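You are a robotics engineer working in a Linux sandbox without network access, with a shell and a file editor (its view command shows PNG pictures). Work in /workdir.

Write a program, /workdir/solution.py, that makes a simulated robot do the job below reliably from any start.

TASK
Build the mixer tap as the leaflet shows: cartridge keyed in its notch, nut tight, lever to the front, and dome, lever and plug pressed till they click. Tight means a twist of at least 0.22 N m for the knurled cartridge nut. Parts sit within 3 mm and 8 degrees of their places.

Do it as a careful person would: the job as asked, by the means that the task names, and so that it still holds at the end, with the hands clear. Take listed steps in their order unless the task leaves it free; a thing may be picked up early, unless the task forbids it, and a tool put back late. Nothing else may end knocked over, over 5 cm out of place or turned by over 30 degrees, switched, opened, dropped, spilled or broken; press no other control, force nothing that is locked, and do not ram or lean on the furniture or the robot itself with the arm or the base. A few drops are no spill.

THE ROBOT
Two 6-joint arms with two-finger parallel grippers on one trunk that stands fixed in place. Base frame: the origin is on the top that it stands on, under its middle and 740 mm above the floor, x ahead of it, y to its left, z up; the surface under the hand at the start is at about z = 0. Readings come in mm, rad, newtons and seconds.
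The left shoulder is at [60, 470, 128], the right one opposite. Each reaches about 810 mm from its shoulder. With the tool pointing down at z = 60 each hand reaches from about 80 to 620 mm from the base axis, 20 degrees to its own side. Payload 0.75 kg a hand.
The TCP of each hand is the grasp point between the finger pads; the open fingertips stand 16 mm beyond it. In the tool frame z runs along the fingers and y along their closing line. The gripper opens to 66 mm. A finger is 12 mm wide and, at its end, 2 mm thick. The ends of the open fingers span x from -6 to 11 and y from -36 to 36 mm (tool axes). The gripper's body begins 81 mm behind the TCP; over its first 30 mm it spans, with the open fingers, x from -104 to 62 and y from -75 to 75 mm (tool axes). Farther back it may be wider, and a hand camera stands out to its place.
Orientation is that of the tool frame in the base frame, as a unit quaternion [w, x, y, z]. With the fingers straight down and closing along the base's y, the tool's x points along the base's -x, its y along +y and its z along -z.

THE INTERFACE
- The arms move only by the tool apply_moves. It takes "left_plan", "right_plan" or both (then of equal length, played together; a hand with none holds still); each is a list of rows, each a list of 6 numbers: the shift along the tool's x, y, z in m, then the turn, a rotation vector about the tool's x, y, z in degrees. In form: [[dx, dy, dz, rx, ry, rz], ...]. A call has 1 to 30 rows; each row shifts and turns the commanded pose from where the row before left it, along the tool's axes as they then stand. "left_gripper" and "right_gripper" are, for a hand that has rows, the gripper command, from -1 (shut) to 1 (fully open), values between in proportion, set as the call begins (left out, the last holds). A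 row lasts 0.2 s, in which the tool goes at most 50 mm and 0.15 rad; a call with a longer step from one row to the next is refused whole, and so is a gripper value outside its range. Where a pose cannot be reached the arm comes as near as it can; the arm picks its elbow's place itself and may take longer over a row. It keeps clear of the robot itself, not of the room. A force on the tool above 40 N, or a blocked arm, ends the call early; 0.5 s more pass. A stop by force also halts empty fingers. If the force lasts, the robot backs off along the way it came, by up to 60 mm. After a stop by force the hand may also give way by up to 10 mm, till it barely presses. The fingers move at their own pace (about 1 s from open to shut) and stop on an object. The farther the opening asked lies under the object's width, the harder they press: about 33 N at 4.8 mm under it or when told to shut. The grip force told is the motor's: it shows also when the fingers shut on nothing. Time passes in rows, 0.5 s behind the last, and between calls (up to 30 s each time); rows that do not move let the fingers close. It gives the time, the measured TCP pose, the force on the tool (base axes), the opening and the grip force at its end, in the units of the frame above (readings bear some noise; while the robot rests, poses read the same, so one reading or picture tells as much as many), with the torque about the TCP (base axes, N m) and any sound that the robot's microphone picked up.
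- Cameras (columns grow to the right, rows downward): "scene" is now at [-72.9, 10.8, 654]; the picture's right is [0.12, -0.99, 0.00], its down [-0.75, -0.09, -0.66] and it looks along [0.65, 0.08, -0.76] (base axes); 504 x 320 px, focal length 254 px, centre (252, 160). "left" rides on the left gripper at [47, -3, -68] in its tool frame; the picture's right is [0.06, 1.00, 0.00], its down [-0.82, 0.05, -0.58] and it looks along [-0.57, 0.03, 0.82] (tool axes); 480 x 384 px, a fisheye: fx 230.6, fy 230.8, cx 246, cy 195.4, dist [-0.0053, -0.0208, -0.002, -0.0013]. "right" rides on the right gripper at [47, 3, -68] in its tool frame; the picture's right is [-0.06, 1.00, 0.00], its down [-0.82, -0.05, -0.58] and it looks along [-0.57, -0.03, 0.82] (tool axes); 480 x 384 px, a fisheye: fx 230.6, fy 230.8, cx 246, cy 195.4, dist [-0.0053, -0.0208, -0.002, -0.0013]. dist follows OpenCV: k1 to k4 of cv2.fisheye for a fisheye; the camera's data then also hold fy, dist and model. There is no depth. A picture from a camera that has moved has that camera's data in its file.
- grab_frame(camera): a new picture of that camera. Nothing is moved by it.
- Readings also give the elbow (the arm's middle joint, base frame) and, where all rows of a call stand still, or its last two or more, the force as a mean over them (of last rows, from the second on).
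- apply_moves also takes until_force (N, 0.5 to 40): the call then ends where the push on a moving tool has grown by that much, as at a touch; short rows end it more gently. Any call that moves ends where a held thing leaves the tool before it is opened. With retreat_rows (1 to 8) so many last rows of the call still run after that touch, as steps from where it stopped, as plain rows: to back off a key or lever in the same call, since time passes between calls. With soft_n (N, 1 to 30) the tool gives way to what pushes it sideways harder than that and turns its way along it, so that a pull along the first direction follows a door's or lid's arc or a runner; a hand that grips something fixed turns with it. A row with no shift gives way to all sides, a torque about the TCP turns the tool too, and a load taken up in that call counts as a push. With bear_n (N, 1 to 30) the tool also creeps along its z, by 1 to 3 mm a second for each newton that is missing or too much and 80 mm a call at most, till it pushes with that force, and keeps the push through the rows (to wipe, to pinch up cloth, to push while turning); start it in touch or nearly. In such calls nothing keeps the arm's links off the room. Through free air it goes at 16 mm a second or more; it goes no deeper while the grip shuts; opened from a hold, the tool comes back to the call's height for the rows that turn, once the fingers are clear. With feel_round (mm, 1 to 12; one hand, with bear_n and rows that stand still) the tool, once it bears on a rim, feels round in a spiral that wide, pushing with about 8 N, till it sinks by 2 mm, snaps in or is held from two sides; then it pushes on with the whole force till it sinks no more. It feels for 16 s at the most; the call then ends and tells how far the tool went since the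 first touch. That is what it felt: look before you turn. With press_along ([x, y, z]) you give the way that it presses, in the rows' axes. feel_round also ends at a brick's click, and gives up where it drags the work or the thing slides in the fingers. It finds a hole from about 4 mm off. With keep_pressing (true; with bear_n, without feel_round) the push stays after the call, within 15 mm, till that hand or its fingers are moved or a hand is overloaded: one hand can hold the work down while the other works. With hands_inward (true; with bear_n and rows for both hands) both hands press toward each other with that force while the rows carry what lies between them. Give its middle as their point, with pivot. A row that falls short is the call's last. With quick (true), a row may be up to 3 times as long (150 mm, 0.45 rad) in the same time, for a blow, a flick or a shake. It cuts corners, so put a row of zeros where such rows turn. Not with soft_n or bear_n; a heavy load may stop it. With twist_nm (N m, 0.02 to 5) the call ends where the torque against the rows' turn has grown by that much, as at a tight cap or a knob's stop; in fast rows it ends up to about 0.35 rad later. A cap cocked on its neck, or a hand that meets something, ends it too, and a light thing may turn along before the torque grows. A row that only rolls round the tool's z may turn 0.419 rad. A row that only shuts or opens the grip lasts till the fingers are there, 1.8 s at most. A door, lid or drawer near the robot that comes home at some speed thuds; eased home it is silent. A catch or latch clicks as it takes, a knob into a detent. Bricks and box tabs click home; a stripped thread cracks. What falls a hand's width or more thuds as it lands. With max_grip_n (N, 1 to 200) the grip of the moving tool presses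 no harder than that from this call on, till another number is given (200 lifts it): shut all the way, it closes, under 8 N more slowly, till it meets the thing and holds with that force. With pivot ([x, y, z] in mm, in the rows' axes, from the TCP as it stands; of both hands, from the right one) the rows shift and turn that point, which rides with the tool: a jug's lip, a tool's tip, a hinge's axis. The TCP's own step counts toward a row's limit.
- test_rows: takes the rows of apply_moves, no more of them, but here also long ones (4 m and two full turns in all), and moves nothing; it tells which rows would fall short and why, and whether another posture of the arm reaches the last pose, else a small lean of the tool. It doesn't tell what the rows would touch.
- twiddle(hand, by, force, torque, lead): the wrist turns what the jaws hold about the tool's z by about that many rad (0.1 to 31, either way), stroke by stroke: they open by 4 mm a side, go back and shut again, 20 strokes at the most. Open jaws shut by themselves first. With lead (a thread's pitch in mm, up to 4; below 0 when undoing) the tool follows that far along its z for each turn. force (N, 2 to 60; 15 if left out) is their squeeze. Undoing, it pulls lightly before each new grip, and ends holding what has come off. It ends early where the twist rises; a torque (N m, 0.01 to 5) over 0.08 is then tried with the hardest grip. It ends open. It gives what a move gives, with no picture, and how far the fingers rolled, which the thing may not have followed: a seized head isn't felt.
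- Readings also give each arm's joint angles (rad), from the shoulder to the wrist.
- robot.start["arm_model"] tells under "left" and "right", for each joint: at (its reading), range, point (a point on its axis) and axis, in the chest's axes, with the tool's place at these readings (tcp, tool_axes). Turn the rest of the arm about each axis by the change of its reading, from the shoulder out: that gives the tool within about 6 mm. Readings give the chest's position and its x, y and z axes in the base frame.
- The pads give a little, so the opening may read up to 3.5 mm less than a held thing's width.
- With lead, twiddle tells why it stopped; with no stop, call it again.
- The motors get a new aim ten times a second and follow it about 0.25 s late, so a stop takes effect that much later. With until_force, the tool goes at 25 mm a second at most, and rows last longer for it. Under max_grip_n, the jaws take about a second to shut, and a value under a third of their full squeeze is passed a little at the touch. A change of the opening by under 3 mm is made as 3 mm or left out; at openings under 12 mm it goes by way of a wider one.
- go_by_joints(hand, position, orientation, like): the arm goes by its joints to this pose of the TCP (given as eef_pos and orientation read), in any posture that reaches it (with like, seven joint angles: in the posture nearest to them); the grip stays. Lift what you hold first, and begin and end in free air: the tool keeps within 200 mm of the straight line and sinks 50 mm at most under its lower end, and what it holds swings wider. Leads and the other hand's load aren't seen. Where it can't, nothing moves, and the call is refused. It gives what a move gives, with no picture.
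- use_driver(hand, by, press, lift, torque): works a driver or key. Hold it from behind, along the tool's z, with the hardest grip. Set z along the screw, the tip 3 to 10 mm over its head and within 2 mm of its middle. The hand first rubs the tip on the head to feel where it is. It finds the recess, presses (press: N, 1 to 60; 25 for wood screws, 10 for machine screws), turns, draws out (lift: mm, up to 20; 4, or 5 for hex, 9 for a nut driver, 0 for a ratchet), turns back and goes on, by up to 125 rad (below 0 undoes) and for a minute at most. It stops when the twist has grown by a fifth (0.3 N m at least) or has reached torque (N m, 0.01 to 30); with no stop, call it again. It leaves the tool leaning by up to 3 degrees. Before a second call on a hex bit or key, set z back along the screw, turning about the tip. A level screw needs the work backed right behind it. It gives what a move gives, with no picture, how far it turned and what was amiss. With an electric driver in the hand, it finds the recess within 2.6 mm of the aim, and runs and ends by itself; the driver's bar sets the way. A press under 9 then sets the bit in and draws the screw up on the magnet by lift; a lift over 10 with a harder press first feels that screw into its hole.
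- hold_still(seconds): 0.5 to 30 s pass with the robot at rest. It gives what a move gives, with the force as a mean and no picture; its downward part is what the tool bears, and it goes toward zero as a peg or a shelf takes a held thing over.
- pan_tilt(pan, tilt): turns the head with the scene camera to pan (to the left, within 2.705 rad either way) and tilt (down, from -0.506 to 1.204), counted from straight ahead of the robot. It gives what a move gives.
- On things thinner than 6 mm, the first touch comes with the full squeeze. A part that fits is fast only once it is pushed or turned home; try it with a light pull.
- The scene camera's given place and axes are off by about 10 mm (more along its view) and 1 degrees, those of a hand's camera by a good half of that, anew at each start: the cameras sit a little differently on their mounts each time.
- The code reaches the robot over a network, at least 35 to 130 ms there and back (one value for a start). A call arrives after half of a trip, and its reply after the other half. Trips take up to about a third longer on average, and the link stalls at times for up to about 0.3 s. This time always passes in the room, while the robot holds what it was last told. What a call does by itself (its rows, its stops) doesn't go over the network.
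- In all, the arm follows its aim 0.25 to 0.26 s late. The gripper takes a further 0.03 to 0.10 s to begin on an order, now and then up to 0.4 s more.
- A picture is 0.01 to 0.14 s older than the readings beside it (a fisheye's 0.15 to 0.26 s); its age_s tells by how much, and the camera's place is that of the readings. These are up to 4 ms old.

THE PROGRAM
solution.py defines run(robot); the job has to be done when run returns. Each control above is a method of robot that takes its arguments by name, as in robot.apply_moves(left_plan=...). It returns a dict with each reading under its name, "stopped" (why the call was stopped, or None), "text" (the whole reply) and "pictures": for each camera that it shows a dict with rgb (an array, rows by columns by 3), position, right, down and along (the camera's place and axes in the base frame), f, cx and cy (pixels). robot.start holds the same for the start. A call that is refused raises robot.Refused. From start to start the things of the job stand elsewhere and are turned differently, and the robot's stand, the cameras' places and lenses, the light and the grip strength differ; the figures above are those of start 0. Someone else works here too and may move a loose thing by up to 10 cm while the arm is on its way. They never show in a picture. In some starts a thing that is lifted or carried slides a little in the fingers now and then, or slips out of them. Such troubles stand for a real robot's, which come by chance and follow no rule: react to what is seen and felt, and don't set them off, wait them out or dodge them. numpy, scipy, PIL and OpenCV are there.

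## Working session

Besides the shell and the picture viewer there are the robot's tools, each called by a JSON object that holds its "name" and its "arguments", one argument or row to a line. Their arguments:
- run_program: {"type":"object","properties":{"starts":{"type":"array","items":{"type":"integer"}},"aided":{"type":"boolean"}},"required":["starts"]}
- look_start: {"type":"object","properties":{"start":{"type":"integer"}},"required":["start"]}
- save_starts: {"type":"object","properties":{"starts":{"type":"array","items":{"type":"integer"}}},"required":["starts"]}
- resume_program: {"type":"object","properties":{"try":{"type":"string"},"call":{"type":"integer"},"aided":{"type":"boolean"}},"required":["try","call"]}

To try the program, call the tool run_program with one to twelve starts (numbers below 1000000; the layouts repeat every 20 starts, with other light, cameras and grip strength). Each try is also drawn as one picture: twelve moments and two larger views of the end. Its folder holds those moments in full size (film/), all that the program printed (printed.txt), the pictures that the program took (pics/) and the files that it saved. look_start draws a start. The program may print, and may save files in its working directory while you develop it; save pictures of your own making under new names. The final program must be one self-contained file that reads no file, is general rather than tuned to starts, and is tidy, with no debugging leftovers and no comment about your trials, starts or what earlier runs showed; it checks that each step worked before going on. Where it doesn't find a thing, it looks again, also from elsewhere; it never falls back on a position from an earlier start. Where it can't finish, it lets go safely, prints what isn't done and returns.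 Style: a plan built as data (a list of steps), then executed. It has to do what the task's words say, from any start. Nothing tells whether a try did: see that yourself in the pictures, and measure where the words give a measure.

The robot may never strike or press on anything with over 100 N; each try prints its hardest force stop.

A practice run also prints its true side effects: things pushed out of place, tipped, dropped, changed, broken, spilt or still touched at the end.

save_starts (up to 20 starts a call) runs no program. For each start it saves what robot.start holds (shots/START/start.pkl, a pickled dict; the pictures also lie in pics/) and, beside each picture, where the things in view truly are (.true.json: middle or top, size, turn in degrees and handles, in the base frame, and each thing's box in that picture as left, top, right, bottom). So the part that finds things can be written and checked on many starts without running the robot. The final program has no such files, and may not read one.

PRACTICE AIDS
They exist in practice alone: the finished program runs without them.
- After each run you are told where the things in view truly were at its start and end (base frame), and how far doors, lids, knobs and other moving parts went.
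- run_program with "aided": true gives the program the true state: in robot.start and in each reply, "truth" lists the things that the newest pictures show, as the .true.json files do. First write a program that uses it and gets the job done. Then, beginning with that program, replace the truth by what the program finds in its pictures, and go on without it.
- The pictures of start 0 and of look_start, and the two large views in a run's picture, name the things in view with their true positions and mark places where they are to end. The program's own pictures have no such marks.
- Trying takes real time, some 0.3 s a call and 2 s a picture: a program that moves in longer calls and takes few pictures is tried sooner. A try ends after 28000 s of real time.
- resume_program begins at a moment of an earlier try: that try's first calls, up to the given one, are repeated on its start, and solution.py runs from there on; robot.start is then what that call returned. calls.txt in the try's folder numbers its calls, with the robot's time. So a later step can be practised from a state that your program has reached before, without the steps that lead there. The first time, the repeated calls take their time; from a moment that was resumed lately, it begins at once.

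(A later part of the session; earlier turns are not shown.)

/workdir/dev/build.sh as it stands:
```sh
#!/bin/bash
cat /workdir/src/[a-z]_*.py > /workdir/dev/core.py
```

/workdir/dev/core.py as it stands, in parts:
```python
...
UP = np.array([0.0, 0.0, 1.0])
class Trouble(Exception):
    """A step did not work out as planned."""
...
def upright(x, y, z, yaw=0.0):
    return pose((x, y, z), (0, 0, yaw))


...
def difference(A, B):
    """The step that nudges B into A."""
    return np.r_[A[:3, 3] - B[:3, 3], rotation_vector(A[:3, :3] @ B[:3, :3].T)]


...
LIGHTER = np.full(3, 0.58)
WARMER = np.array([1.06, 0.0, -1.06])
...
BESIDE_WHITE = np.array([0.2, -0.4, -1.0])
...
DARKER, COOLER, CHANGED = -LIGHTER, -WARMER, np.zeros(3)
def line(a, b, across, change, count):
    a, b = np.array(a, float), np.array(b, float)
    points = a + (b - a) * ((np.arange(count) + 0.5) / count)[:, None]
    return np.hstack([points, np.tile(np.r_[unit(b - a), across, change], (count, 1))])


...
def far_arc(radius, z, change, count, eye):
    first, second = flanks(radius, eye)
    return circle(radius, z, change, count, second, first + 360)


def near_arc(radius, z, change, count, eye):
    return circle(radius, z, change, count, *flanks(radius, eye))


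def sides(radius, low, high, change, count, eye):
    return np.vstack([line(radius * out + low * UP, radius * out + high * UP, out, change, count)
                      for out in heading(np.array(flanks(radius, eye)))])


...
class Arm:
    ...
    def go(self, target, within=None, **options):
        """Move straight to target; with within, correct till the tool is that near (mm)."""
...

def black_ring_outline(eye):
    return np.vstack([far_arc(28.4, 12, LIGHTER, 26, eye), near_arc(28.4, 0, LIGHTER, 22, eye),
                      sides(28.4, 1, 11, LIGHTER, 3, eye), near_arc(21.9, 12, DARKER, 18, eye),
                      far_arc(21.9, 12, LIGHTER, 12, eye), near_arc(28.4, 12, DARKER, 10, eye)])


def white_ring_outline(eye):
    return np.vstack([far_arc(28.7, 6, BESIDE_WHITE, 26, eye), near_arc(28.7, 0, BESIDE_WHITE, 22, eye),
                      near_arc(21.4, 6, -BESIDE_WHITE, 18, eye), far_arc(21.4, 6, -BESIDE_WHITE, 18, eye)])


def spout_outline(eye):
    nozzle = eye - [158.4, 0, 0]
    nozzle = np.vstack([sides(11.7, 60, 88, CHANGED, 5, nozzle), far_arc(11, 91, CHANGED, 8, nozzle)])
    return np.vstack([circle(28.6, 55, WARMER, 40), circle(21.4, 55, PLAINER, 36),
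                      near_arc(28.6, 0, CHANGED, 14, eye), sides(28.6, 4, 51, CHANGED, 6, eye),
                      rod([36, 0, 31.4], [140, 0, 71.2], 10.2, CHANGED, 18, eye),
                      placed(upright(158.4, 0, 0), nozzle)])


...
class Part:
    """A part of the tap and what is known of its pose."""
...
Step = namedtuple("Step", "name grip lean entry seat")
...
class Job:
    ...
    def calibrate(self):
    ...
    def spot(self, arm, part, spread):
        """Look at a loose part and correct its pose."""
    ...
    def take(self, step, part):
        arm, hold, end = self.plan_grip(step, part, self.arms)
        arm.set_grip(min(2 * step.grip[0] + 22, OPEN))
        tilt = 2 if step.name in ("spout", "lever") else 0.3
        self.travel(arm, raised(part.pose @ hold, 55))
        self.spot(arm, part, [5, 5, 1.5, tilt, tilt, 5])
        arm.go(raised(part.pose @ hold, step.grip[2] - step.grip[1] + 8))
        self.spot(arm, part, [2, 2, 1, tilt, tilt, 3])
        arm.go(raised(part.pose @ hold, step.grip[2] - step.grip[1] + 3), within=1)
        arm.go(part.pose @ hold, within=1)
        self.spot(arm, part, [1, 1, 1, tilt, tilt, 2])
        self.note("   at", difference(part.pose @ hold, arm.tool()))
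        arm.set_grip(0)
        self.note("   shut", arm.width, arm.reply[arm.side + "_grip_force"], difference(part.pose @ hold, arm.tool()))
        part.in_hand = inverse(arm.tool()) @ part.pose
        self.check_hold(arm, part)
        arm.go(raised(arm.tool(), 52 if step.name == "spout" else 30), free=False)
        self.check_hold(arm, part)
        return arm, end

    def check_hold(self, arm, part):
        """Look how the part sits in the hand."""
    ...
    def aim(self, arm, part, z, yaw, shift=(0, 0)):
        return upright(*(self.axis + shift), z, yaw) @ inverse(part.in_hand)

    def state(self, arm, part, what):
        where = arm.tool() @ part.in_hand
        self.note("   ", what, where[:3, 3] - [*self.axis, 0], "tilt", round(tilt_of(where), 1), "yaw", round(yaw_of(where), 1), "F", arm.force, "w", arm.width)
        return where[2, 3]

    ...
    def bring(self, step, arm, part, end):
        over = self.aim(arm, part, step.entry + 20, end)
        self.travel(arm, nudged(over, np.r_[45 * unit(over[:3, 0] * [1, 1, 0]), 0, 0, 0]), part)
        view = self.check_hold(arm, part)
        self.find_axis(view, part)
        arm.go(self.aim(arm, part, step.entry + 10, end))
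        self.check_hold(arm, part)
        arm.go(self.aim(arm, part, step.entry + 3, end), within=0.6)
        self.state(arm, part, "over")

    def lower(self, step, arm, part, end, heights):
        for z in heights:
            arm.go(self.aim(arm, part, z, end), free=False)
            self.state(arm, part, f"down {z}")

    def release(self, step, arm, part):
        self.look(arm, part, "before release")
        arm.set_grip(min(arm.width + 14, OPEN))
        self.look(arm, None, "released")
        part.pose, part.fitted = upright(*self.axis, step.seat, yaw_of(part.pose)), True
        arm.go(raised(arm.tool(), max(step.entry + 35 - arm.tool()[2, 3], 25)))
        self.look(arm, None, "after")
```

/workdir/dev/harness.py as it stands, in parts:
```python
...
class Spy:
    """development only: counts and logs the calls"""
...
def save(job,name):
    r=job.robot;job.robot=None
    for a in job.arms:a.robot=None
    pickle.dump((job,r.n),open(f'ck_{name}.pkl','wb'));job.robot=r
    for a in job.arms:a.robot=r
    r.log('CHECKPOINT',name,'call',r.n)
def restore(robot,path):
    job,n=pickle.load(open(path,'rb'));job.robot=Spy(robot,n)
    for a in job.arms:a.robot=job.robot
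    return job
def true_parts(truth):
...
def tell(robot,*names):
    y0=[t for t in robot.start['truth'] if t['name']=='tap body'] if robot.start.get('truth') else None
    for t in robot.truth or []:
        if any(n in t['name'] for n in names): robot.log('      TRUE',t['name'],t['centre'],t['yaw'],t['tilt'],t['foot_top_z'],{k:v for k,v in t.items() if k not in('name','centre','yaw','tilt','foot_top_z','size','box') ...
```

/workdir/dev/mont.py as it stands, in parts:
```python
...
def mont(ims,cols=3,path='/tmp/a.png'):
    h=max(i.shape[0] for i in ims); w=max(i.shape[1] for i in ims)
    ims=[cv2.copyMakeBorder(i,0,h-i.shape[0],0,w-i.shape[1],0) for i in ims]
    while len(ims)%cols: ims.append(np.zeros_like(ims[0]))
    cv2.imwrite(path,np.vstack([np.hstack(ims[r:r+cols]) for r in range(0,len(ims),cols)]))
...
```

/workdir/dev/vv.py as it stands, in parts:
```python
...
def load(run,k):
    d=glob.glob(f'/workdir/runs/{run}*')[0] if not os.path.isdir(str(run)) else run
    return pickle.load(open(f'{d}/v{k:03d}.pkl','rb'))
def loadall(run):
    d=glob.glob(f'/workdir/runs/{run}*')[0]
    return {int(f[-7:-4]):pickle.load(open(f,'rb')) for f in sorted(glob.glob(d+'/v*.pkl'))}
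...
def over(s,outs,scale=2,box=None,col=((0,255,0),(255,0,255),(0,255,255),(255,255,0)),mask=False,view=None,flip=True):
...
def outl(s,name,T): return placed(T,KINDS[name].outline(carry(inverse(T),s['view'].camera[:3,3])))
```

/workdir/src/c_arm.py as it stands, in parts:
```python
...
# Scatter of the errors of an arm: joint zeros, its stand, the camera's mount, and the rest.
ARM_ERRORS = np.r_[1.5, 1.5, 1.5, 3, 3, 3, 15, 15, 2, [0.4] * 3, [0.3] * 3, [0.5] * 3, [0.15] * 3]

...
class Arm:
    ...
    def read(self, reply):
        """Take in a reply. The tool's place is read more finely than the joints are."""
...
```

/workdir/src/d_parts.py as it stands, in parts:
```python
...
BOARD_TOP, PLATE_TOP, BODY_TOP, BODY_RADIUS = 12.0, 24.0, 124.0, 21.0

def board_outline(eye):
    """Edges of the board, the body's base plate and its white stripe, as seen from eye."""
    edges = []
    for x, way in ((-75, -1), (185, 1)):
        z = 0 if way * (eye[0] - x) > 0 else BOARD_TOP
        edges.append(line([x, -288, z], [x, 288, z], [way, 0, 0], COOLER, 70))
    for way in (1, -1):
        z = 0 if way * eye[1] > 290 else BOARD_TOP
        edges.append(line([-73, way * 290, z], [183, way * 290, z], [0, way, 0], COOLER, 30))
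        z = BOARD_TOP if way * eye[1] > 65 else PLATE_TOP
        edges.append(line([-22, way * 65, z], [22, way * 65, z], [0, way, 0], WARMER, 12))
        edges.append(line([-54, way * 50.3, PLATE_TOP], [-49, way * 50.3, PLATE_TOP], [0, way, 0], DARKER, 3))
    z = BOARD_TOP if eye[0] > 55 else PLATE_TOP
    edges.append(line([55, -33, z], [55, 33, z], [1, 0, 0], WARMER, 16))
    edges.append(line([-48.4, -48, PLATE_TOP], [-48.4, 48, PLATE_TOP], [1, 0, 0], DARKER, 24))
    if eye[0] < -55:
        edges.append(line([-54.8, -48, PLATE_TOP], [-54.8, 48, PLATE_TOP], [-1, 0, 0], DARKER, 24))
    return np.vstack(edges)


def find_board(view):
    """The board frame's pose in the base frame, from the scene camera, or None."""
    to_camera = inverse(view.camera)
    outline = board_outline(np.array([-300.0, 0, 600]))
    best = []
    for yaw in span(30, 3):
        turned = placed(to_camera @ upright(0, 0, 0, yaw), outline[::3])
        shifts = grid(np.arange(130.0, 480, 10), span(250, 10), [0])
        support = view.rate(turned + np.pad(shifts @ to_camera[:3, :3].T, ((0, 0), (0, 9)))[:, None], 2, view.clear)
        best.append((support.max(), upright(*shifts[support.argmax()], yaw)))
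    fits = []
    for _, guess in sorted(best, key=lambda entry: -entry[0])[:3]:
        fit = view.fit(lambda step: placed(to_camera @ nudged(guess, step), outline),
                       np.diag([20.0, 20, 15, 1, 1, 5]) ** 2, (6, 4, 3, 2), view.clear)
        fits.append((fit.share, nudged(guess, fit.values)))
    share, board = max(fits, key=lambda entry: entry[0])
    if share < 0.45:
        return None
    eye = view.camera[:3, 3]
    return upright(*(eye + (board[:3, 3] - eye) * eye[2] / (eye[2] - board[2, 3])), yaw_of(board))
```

```bash
cd /workdir; python3 - <<'E'
import re
p='src/d_parts.py';s=open(p).read()
a=s.index('def board_outline');b=s.index('def find_board')
s=s[:a]+'''def board_outline(eye):
    """Edges of the board, the body's base plate and its white stripe, as seen from eye."""
    edges = []
    for x, way in ((-74.1, -1), (184.0, 1)):
        z = 0 if way * (eye[0] - x) > 0 else BOARD_TOP
        edges.append(line([x, -286, z], [x, 286, z], [way, 0, 0], COOLER, 70))
    for way in (1, -1):
        z = 0 if way * eye[1] > 290 else BOARD_TOP
        edges.append(line([-72, way * 289.2, z], [182, way * 289.2, z], [0, way, 0], COOLER, 30))
        z = BOARD_TOP if way * eye[1] > 65 else PLATE_TOP
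        edges.append(line([-22, way * 64.2, z], [22, way * 64.2, z], [0, way, 0], WARMER, 12))
        edges.append(line([-53.5, way * 50.2, PLATE_TOP], [-49, way * 50.2, PLATE_TOP], [0, way, 0], DARKER, 3))
    z = BOARD_TOP if eye[0] > 55 else PLATE_TOP
    edges.append(line([54.7, -33, z], [54.7, 33, z], [1, 0, 0], WARMER, 16))
    edges.append(line([-48.45, -48, PLATE_TOP], [-48.45, 48, PLATE_TOP], [1, 0, 0], DARKER, 24))
    if eye[0] < -55:
        edges.append(line([-54.2, -48, PLATE_TOP], [-54.2, 48, PLATE_TOP], [-1, 0, 0], DARKER, 24))
    return np.vstack(edges)


'''+s[b:]
open(p,'w').write(s)
p='src/c_arm.py';s=open(p).read()
s=s.replace("[0.4] * 3, [0.3] * 3, [0.5] * 3, [0.15] * 3]","[0.8] * 3, [0.3] * 3, [0.35] * 3, [0.12] * 3]")
open(p,'w').write(s)
E
bash dev/build.sh; python3 -c "
import json
for t in json.load(open('shots/0/pics/000_scene.true.json')): print({k:v for k,v in t.items() if k!='box'})
" 2>&1 | cut -c1-250; ls shots/0/pics; cat dev/mont.py dev/mv.py
```

```text
Traceback (most recent call last):
  File "<string>", line 3, in <module>
    for t in json.load(open('shots/0/pics/000_scene.true.json')): print({k:v for k,v in t.items() if k!='box'})
                                                                                        ^^^^^^^
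AttributeError: 'str' object has no attribute 'items'
000_left.json
000_left.png
000_left.true.json
000_right.json
000_right.png
000_right.true.json
000_scene.json
000_scene.png
000_scene.true.json
import cv2,numpy as np,pickle,sys
def mont(ims,cols=3,path='/tmp/a.png'):
    h=max(i.shape[0] for i in ims); w=max(i.shape[1] for i in ims)
    ims=[cv2.copyMakeBorder(i,0,h-i.shape[0],0,w-i.shape[1],0) for i in ims]
    while len(ims)%cols: ims.append(np.zeros_like(ims[0]))
    cv2.imwrite(path,np.vstack([np.hstack(ims[r:r+cols]) for r in range(0,len(ims),cols)]))
def bgr(s): return np.ascontiguousarray(s['pic']['rgb'][...,::-1])
def label(im,t):
    im=np.ascontiguousarray(im); cv2.putText(im,str(t),(4,16),0,0.55,(0,0,0),3); cv2.putText(im,str(t),(4,16),0,0.55,(0,255,255),1); return im
from vv import *
def multifit(views,model,dims,T,spread=(3,3,2,2,2,5),reaches=(4,3,2,2,1.5,1.5),free=None,solids=()):
    keys=[k for k in dims if free is None or k in free]
    x=np.zeros(6+len(keys));P=1/np.r_[spread,[1.5]*len(keys)]**2
    def out(v,x):
        Tx=nudged(T,x[:6]);d=dict(dims);d.update({k:dims[k]+x[6+i] for i,k in enumerate(keys)})
        return placed(inverse(v.camera)@Tx,model(carry(inverse(Tx),v.camera[:3,3]),**d))
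    for reach in reaches:
        M=[v.match(out(v,x),reach,v.without(solids)) for v in views]
        f=lambda s:np.concatenate([((v.pixels(out(v,x+s)[:,:3])-m[0])*m[1]).sum(1) for v,m in zip(views,M)])
        found=np.concatenate([m[2] for m in M]);r,J=slopes(f,len(x))
        for _ in range(4):
            w=found/(1+(3*r/reach)**2);H=J.T@(J*w[:,None])+np.diag(P);s=-np.linalg.solve(H,J.T@(w*r)+P*x);x=x+s;r=r+J@s
    Tx=nudged(T,x[:6]);d=dict(dims);d.update({k:dims[k]+x[6+i] for i,k in enumerate(keys)})
    print('pose',Tx[:3,3],rotation_vector(Tx[:3,:3]),'tilt',round(tilt_of(Tx),1),{k:round(float(v),2) for k,v in d.items()},'hits',int((found*np.exp(-r*r)).sum()),'of',sum(m[3].sum() for m in M))
    return Tx,d,[placed(v.camera,out(v,x)) for v in views]
def showfit(SS,T,outs,z,r,cols=4,path='/tmp/a.png'):
    ims=[]
    for s,o in zip(SS,outs):
        v=s['view'];d=np.linalg.norm(T[:3,3]+UP*z-v.camera[:3,3]);px=int(r*230/d)
        im=over(s,[o],max(1,int(200/px)),box=(T[:3,3]+UP*z,px));ims.append(im)
    mont(ims,cols,path)
```

```bash
cd /workdir/dev; python3 - <<'E'
from vv import *
S=loadall('010')
ims=[]
for k in (11,13,15,16,17,22):
    s=S[k];n='black ring' if k<20 else 'white ring'
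    T=[p for nn,p in s['parts'] if nn==n][0]
    ims.append(over(s,[],scale=1))
mont(ims,3)
E
```

```text
(no output)
```

View /tmp/a.png

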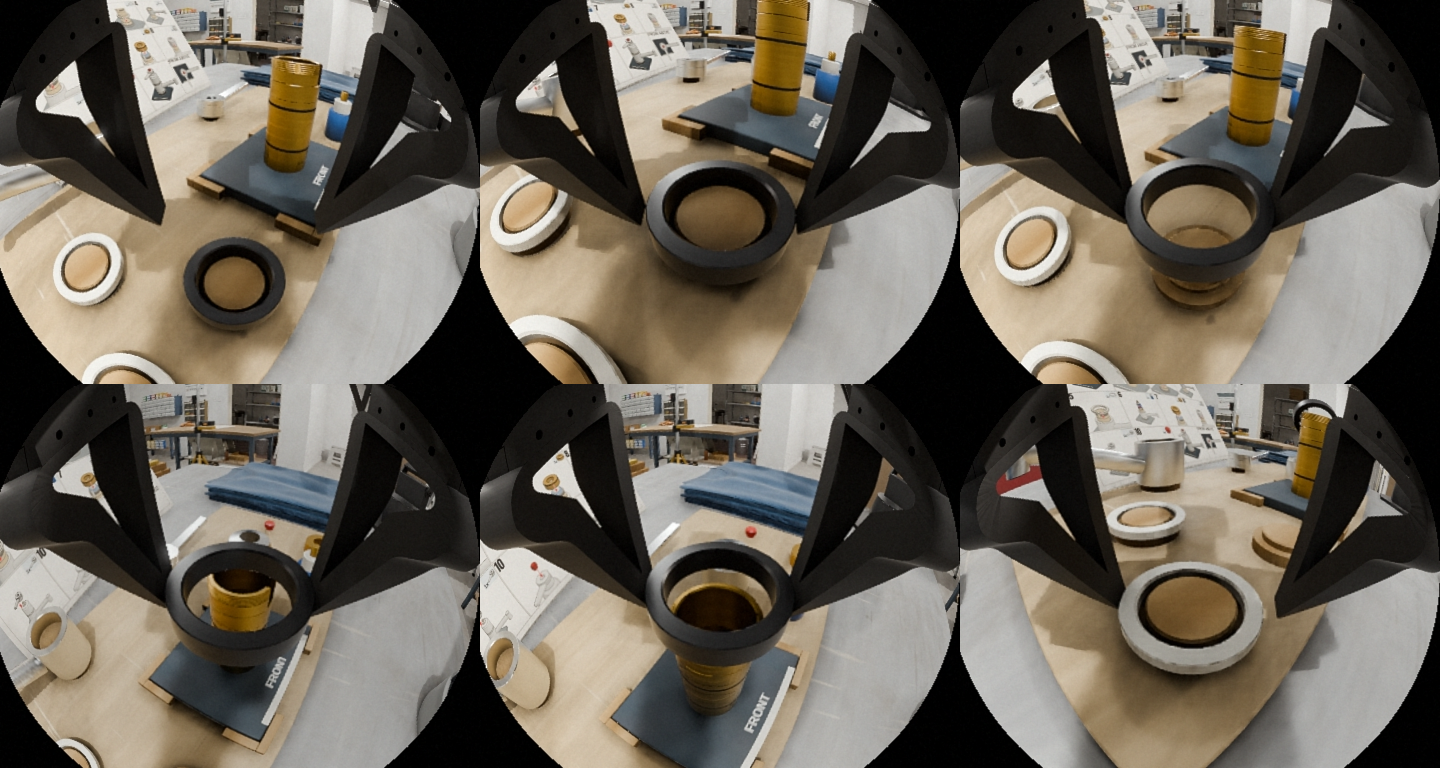

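```bash
cd /workdir; python3 -c "
import json
d=json.load(open('shots/0/pics/000_scene.true.json'))
print(d.keys())
for t in d.get('things',[]): print({k:v for k,v in t.items() if k!='box'})
" 2>&1 | cut -c1-300
```

```text
dict_keys(['time_s', 'things'])
{'name': 'black base ring', 'centre': [245.0, 145.0, 26.0], 'size': [55.0, 55.0, 12.0], 'yaw': -90.0, 'tilt': 0, 'foot_top_z': [20.0, 32.0]}
{'name': 'white slide ring', 'centre': [245.0, 240.0, 23.0], 'size': [55.0, 55.0, 6.0], 'yaw': -90.0, 'tilt': 0, 'foot_top_z': [20.0, 26.0]}
{'name': 'white slide ring', 'centre': [330.0, 200.0, 23.0], 'size': [55.0, 55.0, 6.0], 'yaw': -90.0, 'tilt': 0, 'foot_top_z': [20.0, 26.0]}
{'name': 'swivel spout', 'centre': [420.0, 187.0, 60.0], 'size': [198.0, 56.0, 85.0], 'yaw': 90.0, 'tilt': 3, 'foot_top_z': [14.0, 107.0]}
{'name': 'blue tap cartridge', 'centre': [244.0, -116.0, 47.0], 'size': [34.0, 38.0, 69.0], 'yaw': -55.0, 'tilt': 0, 'foot_top_z': [12.0, 81.0]}
{'name': 'knurled cartridge nut', 'centre': [245.0, -210.0, 22.0], 'size': [48.0, 48.0, 19.0], 'yaw': -90.0, 'tilt': 0, 'foot_top_z': [12.0, 31.0]}
{'name': 'chrome dome', 'centre': [330.0, -125.0, 35.0], 'size': [56.0, 56.0, 46.0], 'yaw': -90.0, 'tilt': 0, 'foot_top_z': [12.0, 58.0]}
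{'name': 'tap lever', 'centre': [420.0, -93.0, 37.0], 'size': [42.0, 116.0, 38.0], 'yaw': 0.0, 'tilt': 4, 'foot_top_z': [14.0, 60.0]}
{'name': 'red lever plug', 'centre': [341.0, -234.0, 19.0], 'size': [18.0, 18.0, 14.0], 'yaw': -95.0, 'tilt': 0, 'foot_top_z': [12.0, 26.0]}
{'name': 'tap body', 'centre': [275.0, 10.0, 68.0], 'size': [130.0, 110.0, 112.0], 'yaw': -90.0, 'tilt': 0, 'foot_top_z': [12.0, 124.0]}
{'name': 'tap parts board', 'centre': [330.0, 10.0, 28.0], 'size': [580.0, 260.0, 56.0], 'yaw': -90.0, 'tilt': 0, 'foot_top_z': [0.0, 56.0]}
{'name': 'mixer tap leaflet', 'centre': [619.0, -17.0, 133.0], 'size': [420.0, 193.0, 265.0], 'yaw': -78.0, 'tilt': 0, 'foot_top_z': [0.0, 265.0]}
{'name': 'folded blue t-shirt', 'centre': [391.0, -447.0, 29.0], 'size': [286.0, 372.0, 20.0], 'yaw': -89.0, 'tilt': 0, 'foot_top_z': [20.0, 39.0]}
{'name': 'blue work t-shirt', 'centre': [378.0, 479.0, 54.0], 'corners': [[313.0, 400.0, 59.0], [469.0, 376.0, 26.0], [476.0, 570.0, 3.0], [335.0, 575.0, 16.0]], 'top_z': 155.0, 'own_corners': [[467.0, 449.0, 2.0], [418.0, 468.0, 1.0], [481.0, 540.0, 16.0], [451.0, 522.0, 5.0]], 'lies_open': 0.1, 'n
{'name': 'folded blue t-shirt', 'centre': [397.0, -443.0, 9.0], 'size': [286.0, 372.0, 20.0], 'yaw': -91.0, 'tilt': 0, 'foot_top_z': [-4.0, 22.0]}
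```

```bash
cd /workdir; python3 - <<'E'
p='src/e_kinds.py';s=open(p).read()
a=s.index('def black_ring_outline');b=s.index('def spout_outline')
s=s[:a]+'''def black_ring_outline(eye):
    return np.vstack([far_arc(28.5, 12, LIGHTER, 26, eye), near_arc(28.5, 0, LIGHTER, 22, eye),
                      sides(28.5, 1, 11, LIGHTER, 3, eye), near_arc(22.25, 12, DARKER, 18, eye),
                      far_arc(22.25, 12, LIGHTER, 12, eye), near_arc(28.5, 12, DARKER, 10, eye)])


def white_ring_outline(eye):
    return np.vstack([far_arc(28.4, 6, BESIDE_WHITE, 26, eye), near_arc(28.4, 0, BESIDE_WHITE, 22, eye),
                      near_arc(21.9, 6, -BESIDE_WHITE, 18, eye), far_arc(21.9, 6, -BESIDE_WHITE, 18, eye)])


'''+s[b:]
open(p,'w').write(s)
p='src/f_job.py';s=open(p).read()
s=s.replace("self.spot(arm, part, [5, 5, 1.5, tilt, tilt, 5])","self.spot(arm, part, [5, 5, 0.3, tilt, tilt, 5])").replace("[2, 2, 1, tilt, tilt, 3]","[2, 2, 0.3, tilt, tilt, 3]").replace("[1, 1, 1, tilt, tilt, 2]","[1, 1, 0.3, tilt, tilt, 2]")
s=s.replace('''            self.state(arm, part, f"down {z}")''','''            if self.state(arm, part, f"down {z}") > z + 3.5:
                raise Trouble("blocked")''')
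open(p,'w').write(s)
E
bash dev/build.sh; cat > solution.py <<'E'
import sys; sys.path.insert(0,'/workdir/dev')
from core import *
from harness import *
def run(robot):
    robot=Spy(robot);job=Job(robot)
    job.parts=[Part(*p) for p in true_parts(robot.truth)]
    job.calibrate();save(job,'cal')
    for i,(st,zs) in enumerate([(Step('black ring',(28.4,-1,12),15,124,24),(120,114,100,70,48)),(Step('white ring',(28.7,-3.5,6),15,124,36),(120,114,100,70,50))]):
        part=[p for p in job.parts if p.name==st.name and not p.fitted][0]
        arm,end=job.take(st,part);tell(robot,st.name[:5]);save(job,f'took{i}')
        if arm.width<10: return
        job.bring(st,arm,part,end);tell(robot,st.name[:5],'body');save(job,f'over{i}')
        job.lower(st,arm,part,end,zs)
        job.release(st,arm,part);tell(robot,st.name[:5],'body');save(job,f'done{i}')
E
```

```text
(no output)
```

{"name": "run_program", "arguments": {
  "starts": [0],
  "aided": true
}}

```text
start 0: the program ran to its end; ended at 109 s after 86 calls; force stops 0; side effects: none; picture: runs/011_start0/film.png
truly, at the start (base frame, mm): black base ring middle [245.0, 145.0, 26.0], turned -90.0 degrees; white slide ring middle [245.0, 240.0, 23.0], turned -90.0 degrees; white slide ring middle [330.0, 200.0, 23.0], turned -90.0 degrees; swivel spout middle [420.0, 187.0, 60.0], turned 90.0 degrees; blue tap cartridge middle [244.0, -116.0, 47.0], turned -55.0 degrees; knurled cartridge nut middle [245.0, -210.0, 22.0], turned -90.0 degrees; chrome dome middle [330.0, -125.0, 35.0], turned -90.0 degrees; tap lever middle [420.0, -93.0, 37.0], turned 0.0 degrees; red lever plug middle [341.0, -234.0, 19.0], turned -95.0 degrees; tap body middle [275.0, 10.0, 68.0], turned -90.0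 degrees; tap parts board middle [330.0, 10.0, 28.0], turned -90.0 degrees; mixer tap leaflet middle [619.0, -17.0, 133.0], turned -78.0 degrees; folded blue t-shirt middle [391.0, -447.0, 29.0], turned -89.0 degrees; blue work t-shirt middle [378.0, 479.0, 54.0], its own corners (two of the hem, then the upper outer ends) [[467.0, 449.0, 2.0], [418.0, 468.0, 1.0], [481.0, 540.0, 16.0], [451.0, 522.0, 5.0]], the middle of its top edge [349.0, 484.0, 98.0], 10% lying open; folded blue t-shirt middle [397.0, -443.0, 9.0], turned -91.0 degrees
truly, at the end (base frame, mm): black base ring middle [275.0, 10.0, 30.0], turned -95.0 degrees; white slide ring middle [275.0, 10.0, 39.0], turned -104.0 degrees; white slide ring middle [330.0, 200.0, 23.0], turned -90.0 degrees; swivel spout middle [420.0, 187.0, 60.0], turned 90.0 degrees; blue tap cartridge middle [244.0, -116.0, 47.0], turned -55.0 degrees; knurled cartridge nut middle [245.0, -210.0, 22.0], turned -90.0 degrees; chrome dome middle [330.0, -125.0, 35.0], turned -90.0 degrees; tap lever middle [420.0, -93.0, 37.0], turned 0.0 degrees; red lever plug middle [341.0, -234.0, 19.0], turned -95.0 degrees; tap body middle [275.0, 10.0, 68.0], turned -90.0 degrees; tap parts board middle [330.0, 10.0, 28.0], turned -90.0 degrees; folded blue t-shirt middle [391.0, -447.0, 29.0], turned -89.0 degrees; folded blue t-shirt middle [397.0, -443.0, 9.0], turned -91.0 degrees; mixer tap leaflet middle [619.0, -17.0, 133.0], turned -78.0 degrees
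```

```bash
cd /workdir; cut -c1-200 runs/011_start0/log.txt | sed -n '22,200p'
```

```text
[26 38s] route right [ -40. -330.  260.] room 118 top 260
[27 42s] route left [-30.12 135.2   91.53] room 85 top 261
[30 50s] look 11 spot black ring (65, 0.77) [ 0.34 -0.79  0.49 -0.09 -0.04 -0.01]
[30 50s]    spot [-28.26 133.24  19.76] [ 1.74 -1.76 -0.24  0.16  0.12  0.08] 26 0.28
[32 51s] look 12 spot black ring (57, 0.75) [ 0.17  0.3  -0.04  0.03  0.07  0.01]
[32 51s]    spot [-29.   134.47  19.82] [-0.74  1.23  0.07  0.13  0.1   0.01] 32 0.34
[35 54s] look 13 spot black ring (56, 0.75) [ 0.19  0.2  -0.02  0.01  0.06  0.03]
[35 54s]    spot [-28.91 134.66  19.94] [ 0.09  0.18  0.12 -0.11 -0.15 -0.02] 32 0.36
[35 54s]    at [-0.82  0.54  0.3  -0.06 -0.05  0.12]
[36 55s]    shut 54.4 33.2 [-1.04  0.45  0.78  0.03 -0.15  0.15]
[37 55s] look 14 hold black ring (52, 0.72) [ 0.03  0.07 -0.08  0.02  0.02 -0.  ]
[37 55s]    hold 54.4 [-0.73  1.    0.54  0.19 -1.   -0.17] 28 0.35 in hand [ 3.99  0.37 15.58] tilt 0.8
[39 57s] look 15 hold black ring (53, 0.84) [ 0.05 -0.    0.02 -0.02  0.02  0.  ]
[39 57s]    hold 54.4 [ 0.71 -0.11 -0.95 -0.94  0.22  0.39] 40 0.51 in hand [ 4.7   0.25 14.63] tilt 1.0
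[39 57s]       TRUE black base ring [246.0, 147.0, 53.0] -90.0 0 [47.0, 59.0] {}
[39 57s] CHECKPOINT took0 call 39
[39 57s] route left [-18.99  39.72 159.34] room 20 top 159
[41 60s] look 16 hold black ring (68, 0.69) [ 0.07  0.01 -0.04  0.15 -0.    0.04]
[41 60s]    hold 54.4 [ 0.1  -0.23 -0.3   0.62  1.   -0.27] 44 0.56 in hand [ 4.8   0.03 14.33] tilt 1.3
[41 60s]    axis [0. 0.] 0 0.0
[43 63s] look 17 hold black ring (81, 0.73) [ 0.19 -0.23  0.26  0.   -0.06  0.02]
[43 63s]    hold 54.4 [ 0.31  0.05 -0.43 -0.43  0.48  0.16] 41 0.53 in hand [ 5.11  0.07 13.91] tilt 1.3
[45 65s]     over [  0.13   0.52 126.5 ] tilt 0.2 yaw -94.6 F [-1.07  1.82 -0.6 ] w 54.4
[45 65s]       TRUE black base ring [275.0, 10.0, 127.0] -94.0 3 [119.0, 135.0] {}
[45 65s]       TRUE tap body [275.0, 10.0, 68.0] -90.0 0 [12.0, 124.0] {}
[45 65s] CHECKPOINT over0 call 45
[46 66s]     down 120 [  0.16  -0.03 121.  ] tilt 0.1 yaw -94.5 F [-0.72 -1.29  1.7 ] w 54.4
[47 67s]     down 114 [  0.33   0.68 113.7 ] tilt 0.1 yaw -94.7 F [ 0.97 -1.72  1.9 ] w 54.4
[48 68s]     down 100 [  0.01  -0.15 100.74] tilt 0.1 yaw -94.2 F [ 0.69 -0.41  1.9 ] w 54.4
[49 70s]     down 70 [ 0.51  0.47 70.96] tilt 0.2 yaw -94.7 F [ 0.77 -1.91  2.8 ] w 54.4
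[50 71s]     down 48 [ 1.15  0.4  48.4 ] tilt 0.1 yaw -94.7 F [-0.1  0.1  1.9] w 54.4
[51 71s] look 18 before release (45, 0.77) [-0.35 -0.16 -0.05 -0.06  0.01 -0.07]
[53 72s] look 19 released (40, 0.75) [ 0.   -0.13  0.06 -0.   -0.   -0.04]
[55 75s] look 20 after (88, 0.76) [ 0.17 -0.09 -0.11 -0.01 -0.02  0.03]
[55 75s]       TRUE black base ring [275.0, 10.0, 30.0] -95.0 0 [24.0, 36.0] {}
[55 75s]       TRUE tap body [275.0, 10.0, 68.0] -90.0 0 [12.0, 124.0] {}
[55 75s] CHECKPOINT done0 call 55
[55 75s] plan white ring left cost 0 room 45 end -105 hand yaw -50 lean 15
[56 76s] route left [-30.24 230.28  89.03] room 29 top 171
[59 82s] look 21 spot white ring (77, 0.79) [-0.07 -0.43 -0.16 -0.08 -0.04 -0.  ]
[59 82s]    spot [-29.34 229.84  20.13] [ 0.66 -0.16  0.13  0.15  0.05  0.  ] 61 0.73
[61 83s] look 22 spot white ring (72, 0.78) [ 0.11 -0.07 -0.14  0.01 -0.01  0.05]
[61 83s]    spot [-29.51 229.81  20.42] [-0.17 -0.03  0.3   0.08  0.06  0.01] 66 0.79
[65 86s] look 23 spot white ring (67, 0.77) [ 0.01 -0.16 -0.14 -0.02 -0.01  0.03]
[65 86s]    spot [-29.46 229.84  20.33] [ 0.05  0.03 -0.09  0.11 -0.01 -0.01] 65 0.78
[65 86s]    at [-0.56  0.69 -0.78  0.38 -0.   -0.27]
[66 88s]    shut 56.1 32.9 [-0.7   0.57 -0.35  0.41 -0.06 -0.32]
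[67 88s] look 24 hold white ring (66, 0.82) [-0.04 -0.06 -0.02  0.01  0.01  0.02]
[67 88s]    hold 56.1 [-0.    0.02 -0.4   0.06  0.29 -0.03] 58 0.79 in hand [ 4.28 -0.07 13.33] tilt 0.6
[69 90s] look 25 hold white ring (72, 0.8) [-0.02  0.06 -0.01  0.01  0.01 -0.02]
[69 90s]    hold 56.1 [ 0.05 -0.03 -0.18  0.33 -0.04 -0.16] 52 0.7 in hand [ 4.33 -0.11 13.15] tilt 0.5
[69 90s]       TRUE white slide ring [245.0, 239.0, 53.0] -90.0 0 [50.0, 56.0] {}
[69 90s]       TRUE white slide ring [330.0, 200.0, 23.0] -90.0 0 [20.0, 26.0] {}
[69 90s] CHECKPOINT took1 call 69
[69 90s] route left [-19.11  40.02 157.83] room 20 top 158
[71 94s] look 26 hold white ring (80, 0.76) [-0.09  0.17  0.17  0.15  0.02  0.01]
[71 94s]    hold 56.1 [ 0.05  0.09  0.03 -0.3   0.13  0.15] 54 0.73 in hand [ 4.38 -0.02 13.18] tilt 0.6
[71 94s]    axis [-0.81  0.11] 5 0.84
[73 96s] look 27 hold white ring (87, 0.77) [ 0.02 -0.04  0.03 -0.03  0.02 -0.01]
[73 96s]    hold 56.1 [-0.09  0.04  0.07 -0.03 -0.08  0.01] 54 0.74 in hand [ 4.29  0.03 13.24] tilt 0.2
[76 99s]     over [  0.2   -0.2  126.95] tilt 0.0 yaw -104.6 F [ 2.05 -3.13  1.9 ] w 56.1
[76 99s]       TRUE white slide ring [275.0, 10.0, 129.0] -105.0 1 [125.0, 132.0] {}
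[76 99s]       TRUE white slide ring [330.0, 200.0, 23.0] -90.0 0 [20.0, 26.0] {}
[76 99s]       TRUE tap body [275.0, 10.0, 68.0] -90.0 0 [12.0, 124.0] {}
[76 99s] CHECKPOINT over1 call 76
[77 100s]     down 120 [ -0.19   0.44 119.01] tilt 0.1 yaw -104.6 F [ 1.17 -2.02  1.3 ] w 56.1
[78 101s]     down 114 [  0.13   0.02 113.14] tilt 0.2 yaw -104.6 F [-0.6  -0.29  2.4 ] w 56.1
[79 102s]     down 100 [-0.15  0.5  99.17] tilt 0.2 yaw -104.6 F [-0.51 -0.79  3.  ] w 56.1
[80 103s]     down 70 [-0.1   0.39 69.91] tilt 0.2 yaw -104.6 F [ 0.98 -1.32  2.  ] w 56.1
[81 105s]     down 50 [ 0.13  0.13 50.55] tilt 0.1 yaw -104.5 F [ 0.59 -0.61  1.8 ] w 56.1
[82 105s] look 28 before release (51, 0.84) [ 0.04 -0.29 -0.07 -0.04 -0.01 -0.04]
[84 106s] look 29 released (49, 0.87) [ 0.03 -0.11  0.03 -0.01  0.01 -0.02]
[86 108s] look 30 after (92, 0.79) [ 0.01  0.06 -0.1   0.01  0.04  0.04]
[86 108s]       TRUE white slide ring [275.0, 10.0, 39.0] -104.0 0 [36.0, 42.0] {}
[86 108s]       TRUE white slide ring [330.0, 200.0, 23.0] -90.0 0 [20.0, 26.0] {}
[86 108s]       TRUE tap body [275.0, 10.0, 68.0] -90.0 0 [12.0, 124.0] {}
[86 108s] CHECKPOINT done1 call 86
```

```bash
cd /workdir/dev; python3 - <<'E'
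from vv import *
S=loadall('011')
ims=[]
for k in (11,13,15,17,18,20):
    s=S[k];n='black ring'
    T=[p for nn,p in s['parts'] if nn==n][0]
    ims.append(over(s,[outl(s,n,T)],scale=3,box=(T[:3,3]+UP*6,90)))
mont(ims,3)
E
```

```text
(no output)
```

View /tmp/a.png

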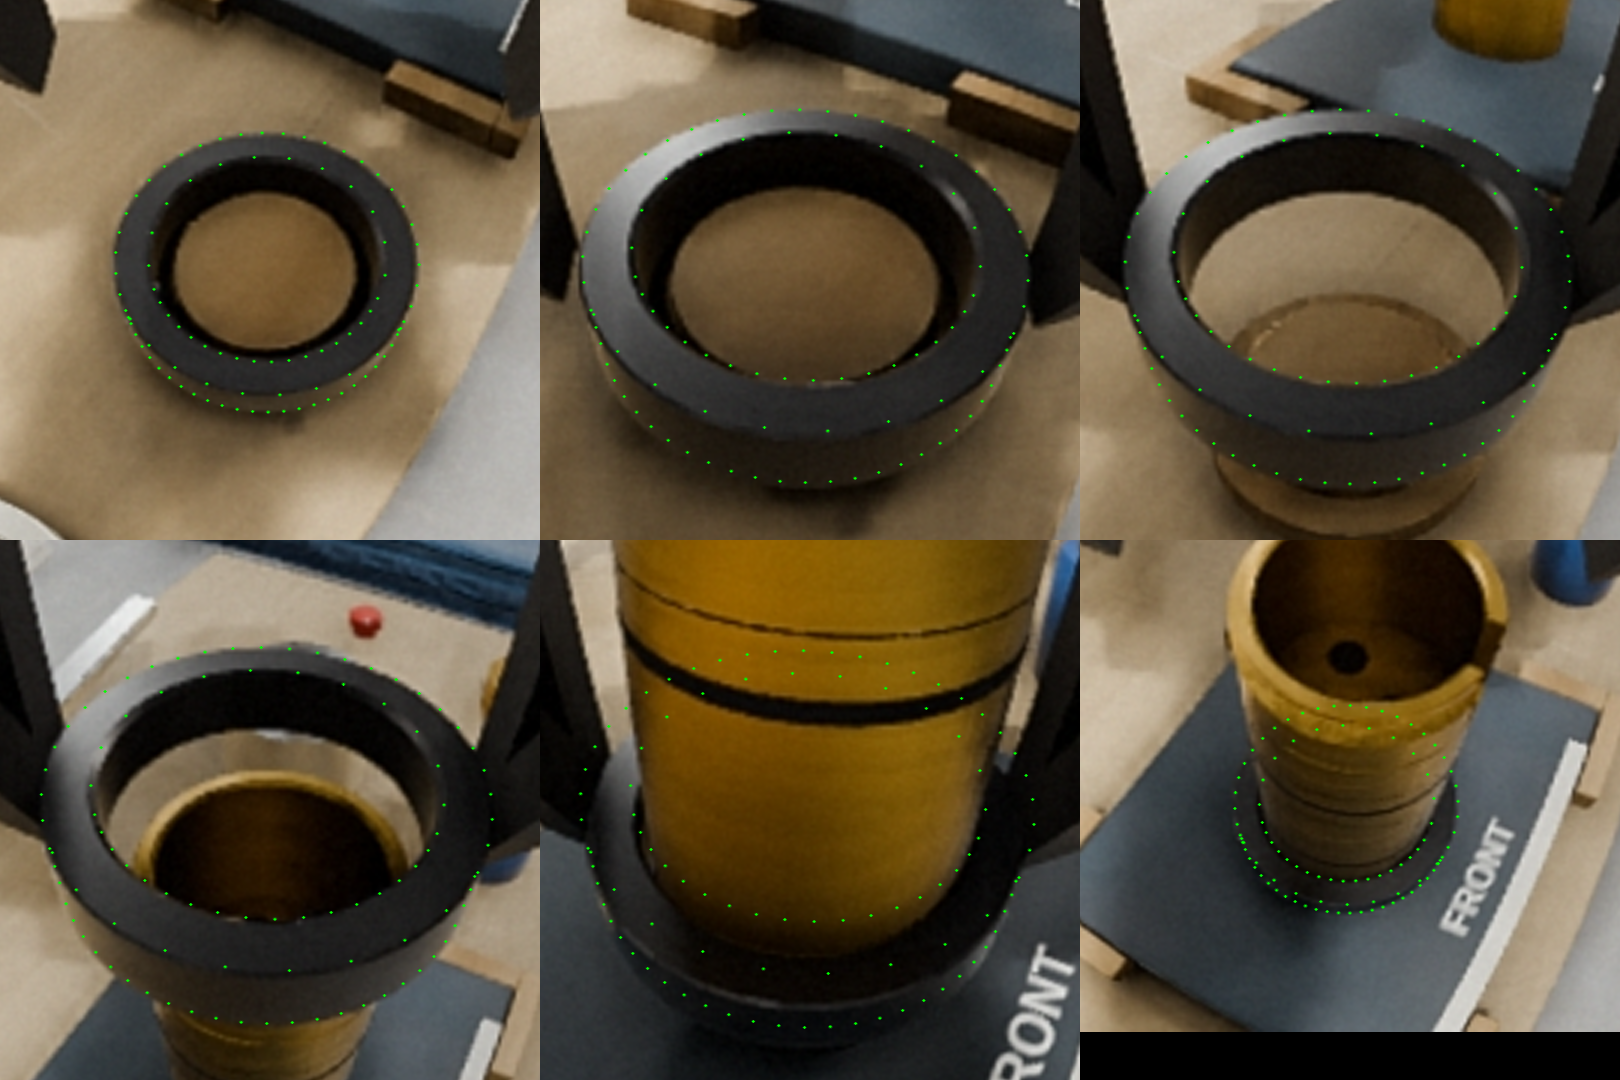

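```bash
cd /workdir; python3 - <<'E'
p='src/e_kinds.py';s=open(p).read()
s=s.replace('''far_arc(22.25, 12, LIGHTER, 12, eye), near_arc(28.5, 12, DARKER, 10, eye)])''','''far_arc(22.25, 12, LIGHTER, 16, eye), near_arc(28.5, 12, CHANGED, 16, eye)])''')
open(p,'w').write(s)
p='src/f_job.py';s=open(p).read()
s=s.replace('''        arm.go(self.aim(arm, part, step.entry + 3, end), within=0.6)
        self.state(arm, part, "over")''','''        for _ in range(4):
            arm.go(self.aim(arm, part, step.entry + 4, end), within=0.6)
            self.check_hold(arm, part)
            miss = difference(upright(*self.axis, step.entry + 4, end), part.pose)
            if np.linalg.norm(miss * [1, 1, 0.3, 0.5, 0.5, 0.3]) < 0.9:
                break
        self.state(arm, part, "over")''')
open(p,'w').write(s)
E
bash dev/build.sh; cat > solution.py <<'E'
import sys; sys.path.insert(0,'/workdir/dev')
from core import *
from harness import *
def run(robot):
    job=restore(robot,'/workdir/runs/011_start0/ck_done1.pkl');robot=job.robot
    for i,(st,zs) in enumerate([(Step('spout',(28.6,33,55),20,124,42),(120,114,100,80,60,45)),(Step('white ring',(28.7,-3.5,6),15,124,97),(120,114,103))],2):
        part=[p for p in job.parts if p.name==st.name and not p.fitted][0]
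        arm,end=job.take(st,part);tell(robot,st.name[:5]);save(job,f'took{i}')
        if arm.width<10: return
        job.bring(st,arm,part,end);tell(robot,st.name[:5],'body');save(job,f'over{i}')
        job.lower(st,arm,part,end,zs)
        job.release(st,arm,part);tell(robot,st.name[:5],'body');save(job,f'done{i}')
E
```

```text
(no output)
```

{"name": "resume_program", "arguments": {
  "try": "011_start0",
  "call": 86,
  "aided": true
}}

```text
start 0: the program crashed; ended at 126 s after 17 calls; force stops 0; side effects: none; picture: runs/012_start0/film.png
truly, at the start (base frame, mm): black base ring middle [245.0, 145.0, 26.0], turned -90.0 degrees; white slide ring middle [245.0, 240.0, 23.0], turned -90.0 degrees; white slide ring middle [330.0, 200.0, 23.0], turned -90.0 degrees; swivel spout middle [420.0, 187.0, 60.0], turned 90.0 degrees; blue tap cartridge middle [244.0, -116.0, 47.0], turned -55.0 degrees; knurled cartridge nut middle [245.0, -210.0, 22.0], turned -90.0 degrees; chrome dome middle [330.0, -125.0, 35.0], turned -90.0 degrees; tap lever middle [420.0, -93.0, 37.0], turned 0.0 degrees; red lever plug middle [341.0, -234.0, 19.0], turned -95.0 degrees; tap body middle [275.0, 10.0, 68.0], turned -90.0 degrees; tap parts board middle [330.0, 10.0, 28.0], turned -90.0 degrees; mixer tap leaflet middle [619.0, -17.0, 133.0], turned -78.0 degrees; folded blue t-shirt middle [391.0, -447.0, 29.0], turned -89.0 degrees; blue work t-shirt middle [378.0, 479.0, 54.0], its own corners (two of the hem, then the upper outer ends) [[467.0, 449.0, 2.0], [418.0, 468.0, 1.0], [481.0, 540.0, 16.0], [451.0, 522.0, 5.0]], the middle of its top edge [349.0, 484.0, 98.0], 10% lying open; folded blue t-shirt middle [397.0, -443.0, 9.0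], turned -91.0 degrees
truly, at the end (base frame, mm): black base ring middle [275.0, 10.0, 30.0], turned -95.0 degrees; white slide ring middle [275.0, 10.0, 39.0], turned -104.0 degrees; white slide ring middle [330.0, 200.0, 23.0], turned -90.0 degrees; swivel spout middle [420.0, 204.0, 53.0], turned 90.0 degrees; blue tap cartridge middle [244.0, -116.0, 47.0], turned -55.0 degrees; knurled cartridge nut middle [245.0, -210.0, 22.0], turned -90.0 degrees; chrome dome middle [330.0, -125.0, 35.0], turned -90.0 degrees; tap lever middle [420.0, -93.0, 37.0], turned 0.0 degrees; red lever plug middle [341.0, -234.0, 19.0], turned -95.0 degrees; tap parts board middle [330.0, 10.0, 28.0], turned -90.0 degrees; tap body middle [275.0, 10.0, 68.0], turned -90.0 degrees; mixer tap leaflet middle [619.0, -17.0, 133.0], turned -78.0 degrees; folded blue t-shirt middle [391.0, -447.0, 29.0], turned -89.0 degrees; folded blue t-shirt middle [397.0, -443.0, 9.0], turned -91.0 degrees; blue work t-shirt middle [378.0, 479.0, 54.0], its own corners (two of the hem, then the upper outer ends) [[467.0, 449.0, 2.0], [418.0, 468.0, 1.0], [481.0, 540.0, 16.0], [451.0, 522.0, 5.0]], the middle of its top edge [349.0, 484.0, 98.0], 10% lying open
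Traceback (most recent call last):
  File "solution.py", line 10, in run
    job.bring(st,arm,part,end);tell(robot,st.name[:5],'body');save(job,f'over{i}')
    ~~~~~~~~~^^^^^^^^^^^^^^^^^
  File "/workdir/dev/core.py", line 978, in bring
    self.travel(arm, nudged(over, np.r_[45 * unit(over[:3, 0] * [1, 1, 0]), 0, 0, 0]), part)
    ~~~~~~~~~~~^^^^^^^^^^^^^^^^^^^^^^^^^^^^^^^^^^^^^^^^^^^^^^^^^^^^^^^^^^^^^^^^^^^^^^^^^^^^^
  File "/workdir/dev/core.py", line 809, in travel
    self.route(arm, target, load)
    ~~~~~~~~~~^^^^^^^^^^^^^^^^^^^
  File "/workdir/dev/core.py", line 840, in route
    raise Trouble(f"the {arm.side} arm was stopped on its way")
core.Trouble: the left arm was stopped on its way
```

```bash
cd /workdir; cut -c1-200 runs/012_start0/log.txt
```

```text
[86 108s] plan spout left cost 4 room 21 end 135 hand yaw -90 lean 20
[87 109s] route left [145.   106.18 123.99] room 28 top 172
[90 114s] look 1 spot spout (80, 0.71) [-0.16  0.89 -0.15 -0.01 -0.2   0.02]
[90 114s]    spot [145.08 104.82  17.54] [ 0.08  1.11 -0.73  0.38 -0.   -0.37] 69 0.64
[92 116s] look 2 spot spout (63, 0.71) [-0.17  0.3  -0.07 -0.04  0.    0.  ]
[92 116s]    spot [145.4  104.53  17.1 ] [ 0.32 -0.3  -0.45 -0.21 -0.34  0.17] 57 0.53
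[98 122s] look 3 spot spout (45, 0.75) [-0.29  0.28 -0.19 -0.05 -0.02  0.04]
[98 122s]    spot [145.04 104.31  16.53] [-0.35 -0.22 -0.57  0.04  0.22 -0.32] 50 0.49
[98 122s]    at [ 0.26 -0.51 -0.54  0.11  0.15 -0.24]
[99 123s]    shut 55.8 32.6 [ 0.19 -0.62 -0.4   0.14  0.21 -0.29]
[100 123s] look 4 hold spout (49, 0.81) [-0.17  0.19 -0.15 -0.03 -0.01  0.01]
[100 123s]    hold 55.8 [ 0.06 -0.33  0.15 -0.51  0.22  0.5 ] 45 0.48 in hand [17.31 -0.34 48.36] tilt 2.7
[102 125s] look 5 hold spout (44, 0.59) [ 0.11 -0.01  0.    0.11 -0.07 -0.04]
[102 125s]    hold 56.1 [ 3.22 -0.51  0.69  0.92  3.33 -2.7 ] 9 0.1 in hand [20.53 -0.84 49.06] tilt 1.7
[102 125s]       TRUE swivel spout [420.0, 201.0, 52.0] 90.0 29 [-34.0, 138.0] {}
[102 125s] CHECKPOINT took2 call 102
[102 125s] route left [-31.53  33.34 197.18] room 32 top 217
[103 126s]    >> apply_moves {} stopped in row 1 (left hand): the held thing left the tool; the commanded pose is now the measured one | stopped in row 1 (left hand): the held thing left the tool; the
```

```bash
cd /workdir/dev; python3 - <<'E'
from vv import *
S=loadall('012')
ims=[]
for k in (1,3,4,5):
    s=S[k];n='spout'
    T=[p for nn,p in s['parts'] if nn==n][0]
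    ims.append(over(s,[outl(s,n,T)],scale=1.5 if 0 else 2)[:,100:-100])
mont(ims,2)
E
grep -A12 '^#10[0-3]' ../runs/012_start0/replies.txt | grep -E '^#|left_(ft|eef|torque|wid|mean)' | cut -c1-200
```

```text
#101 apply_moves {'left_plan': [[-0.0081, 0.003, -0.0137, -0.8896, -0.8742, 0.275], [-0.0053, 0.0004, -0.0129, -0.0157, 0.0051, -0.0244], [-0.0014, 0.0001, -0.0032, 0.0005, -0.0048, -0.0038], [-0.0053
left_eef_pos: [419.2, 115.7, 117.4]
left_ft_force: [-0.2, 0.4, -4.0]
left_torque: [-0.11, -0.12, 0.08]
left_width: 56.1
#103 apply_moves {'left_plan': [[-0.0004, 0.0001, -0.0018, 0.3778, 0.1859, 0.142], [-0.0061, 0.0004, -0.0148, -0.0168, 0.0037, -0.0318], [-0.0016, 0.0002, -0.0037, 0.001, -0.0061, -0.0057], [-0.006, 0
left_eef_pos: [419.1, 114.9, 122.3]
left_ft_force: [0.7, -0.5, -1.7]
left_torque: [-0.13, -0.13, 0.04]
left_width: 8.2
```

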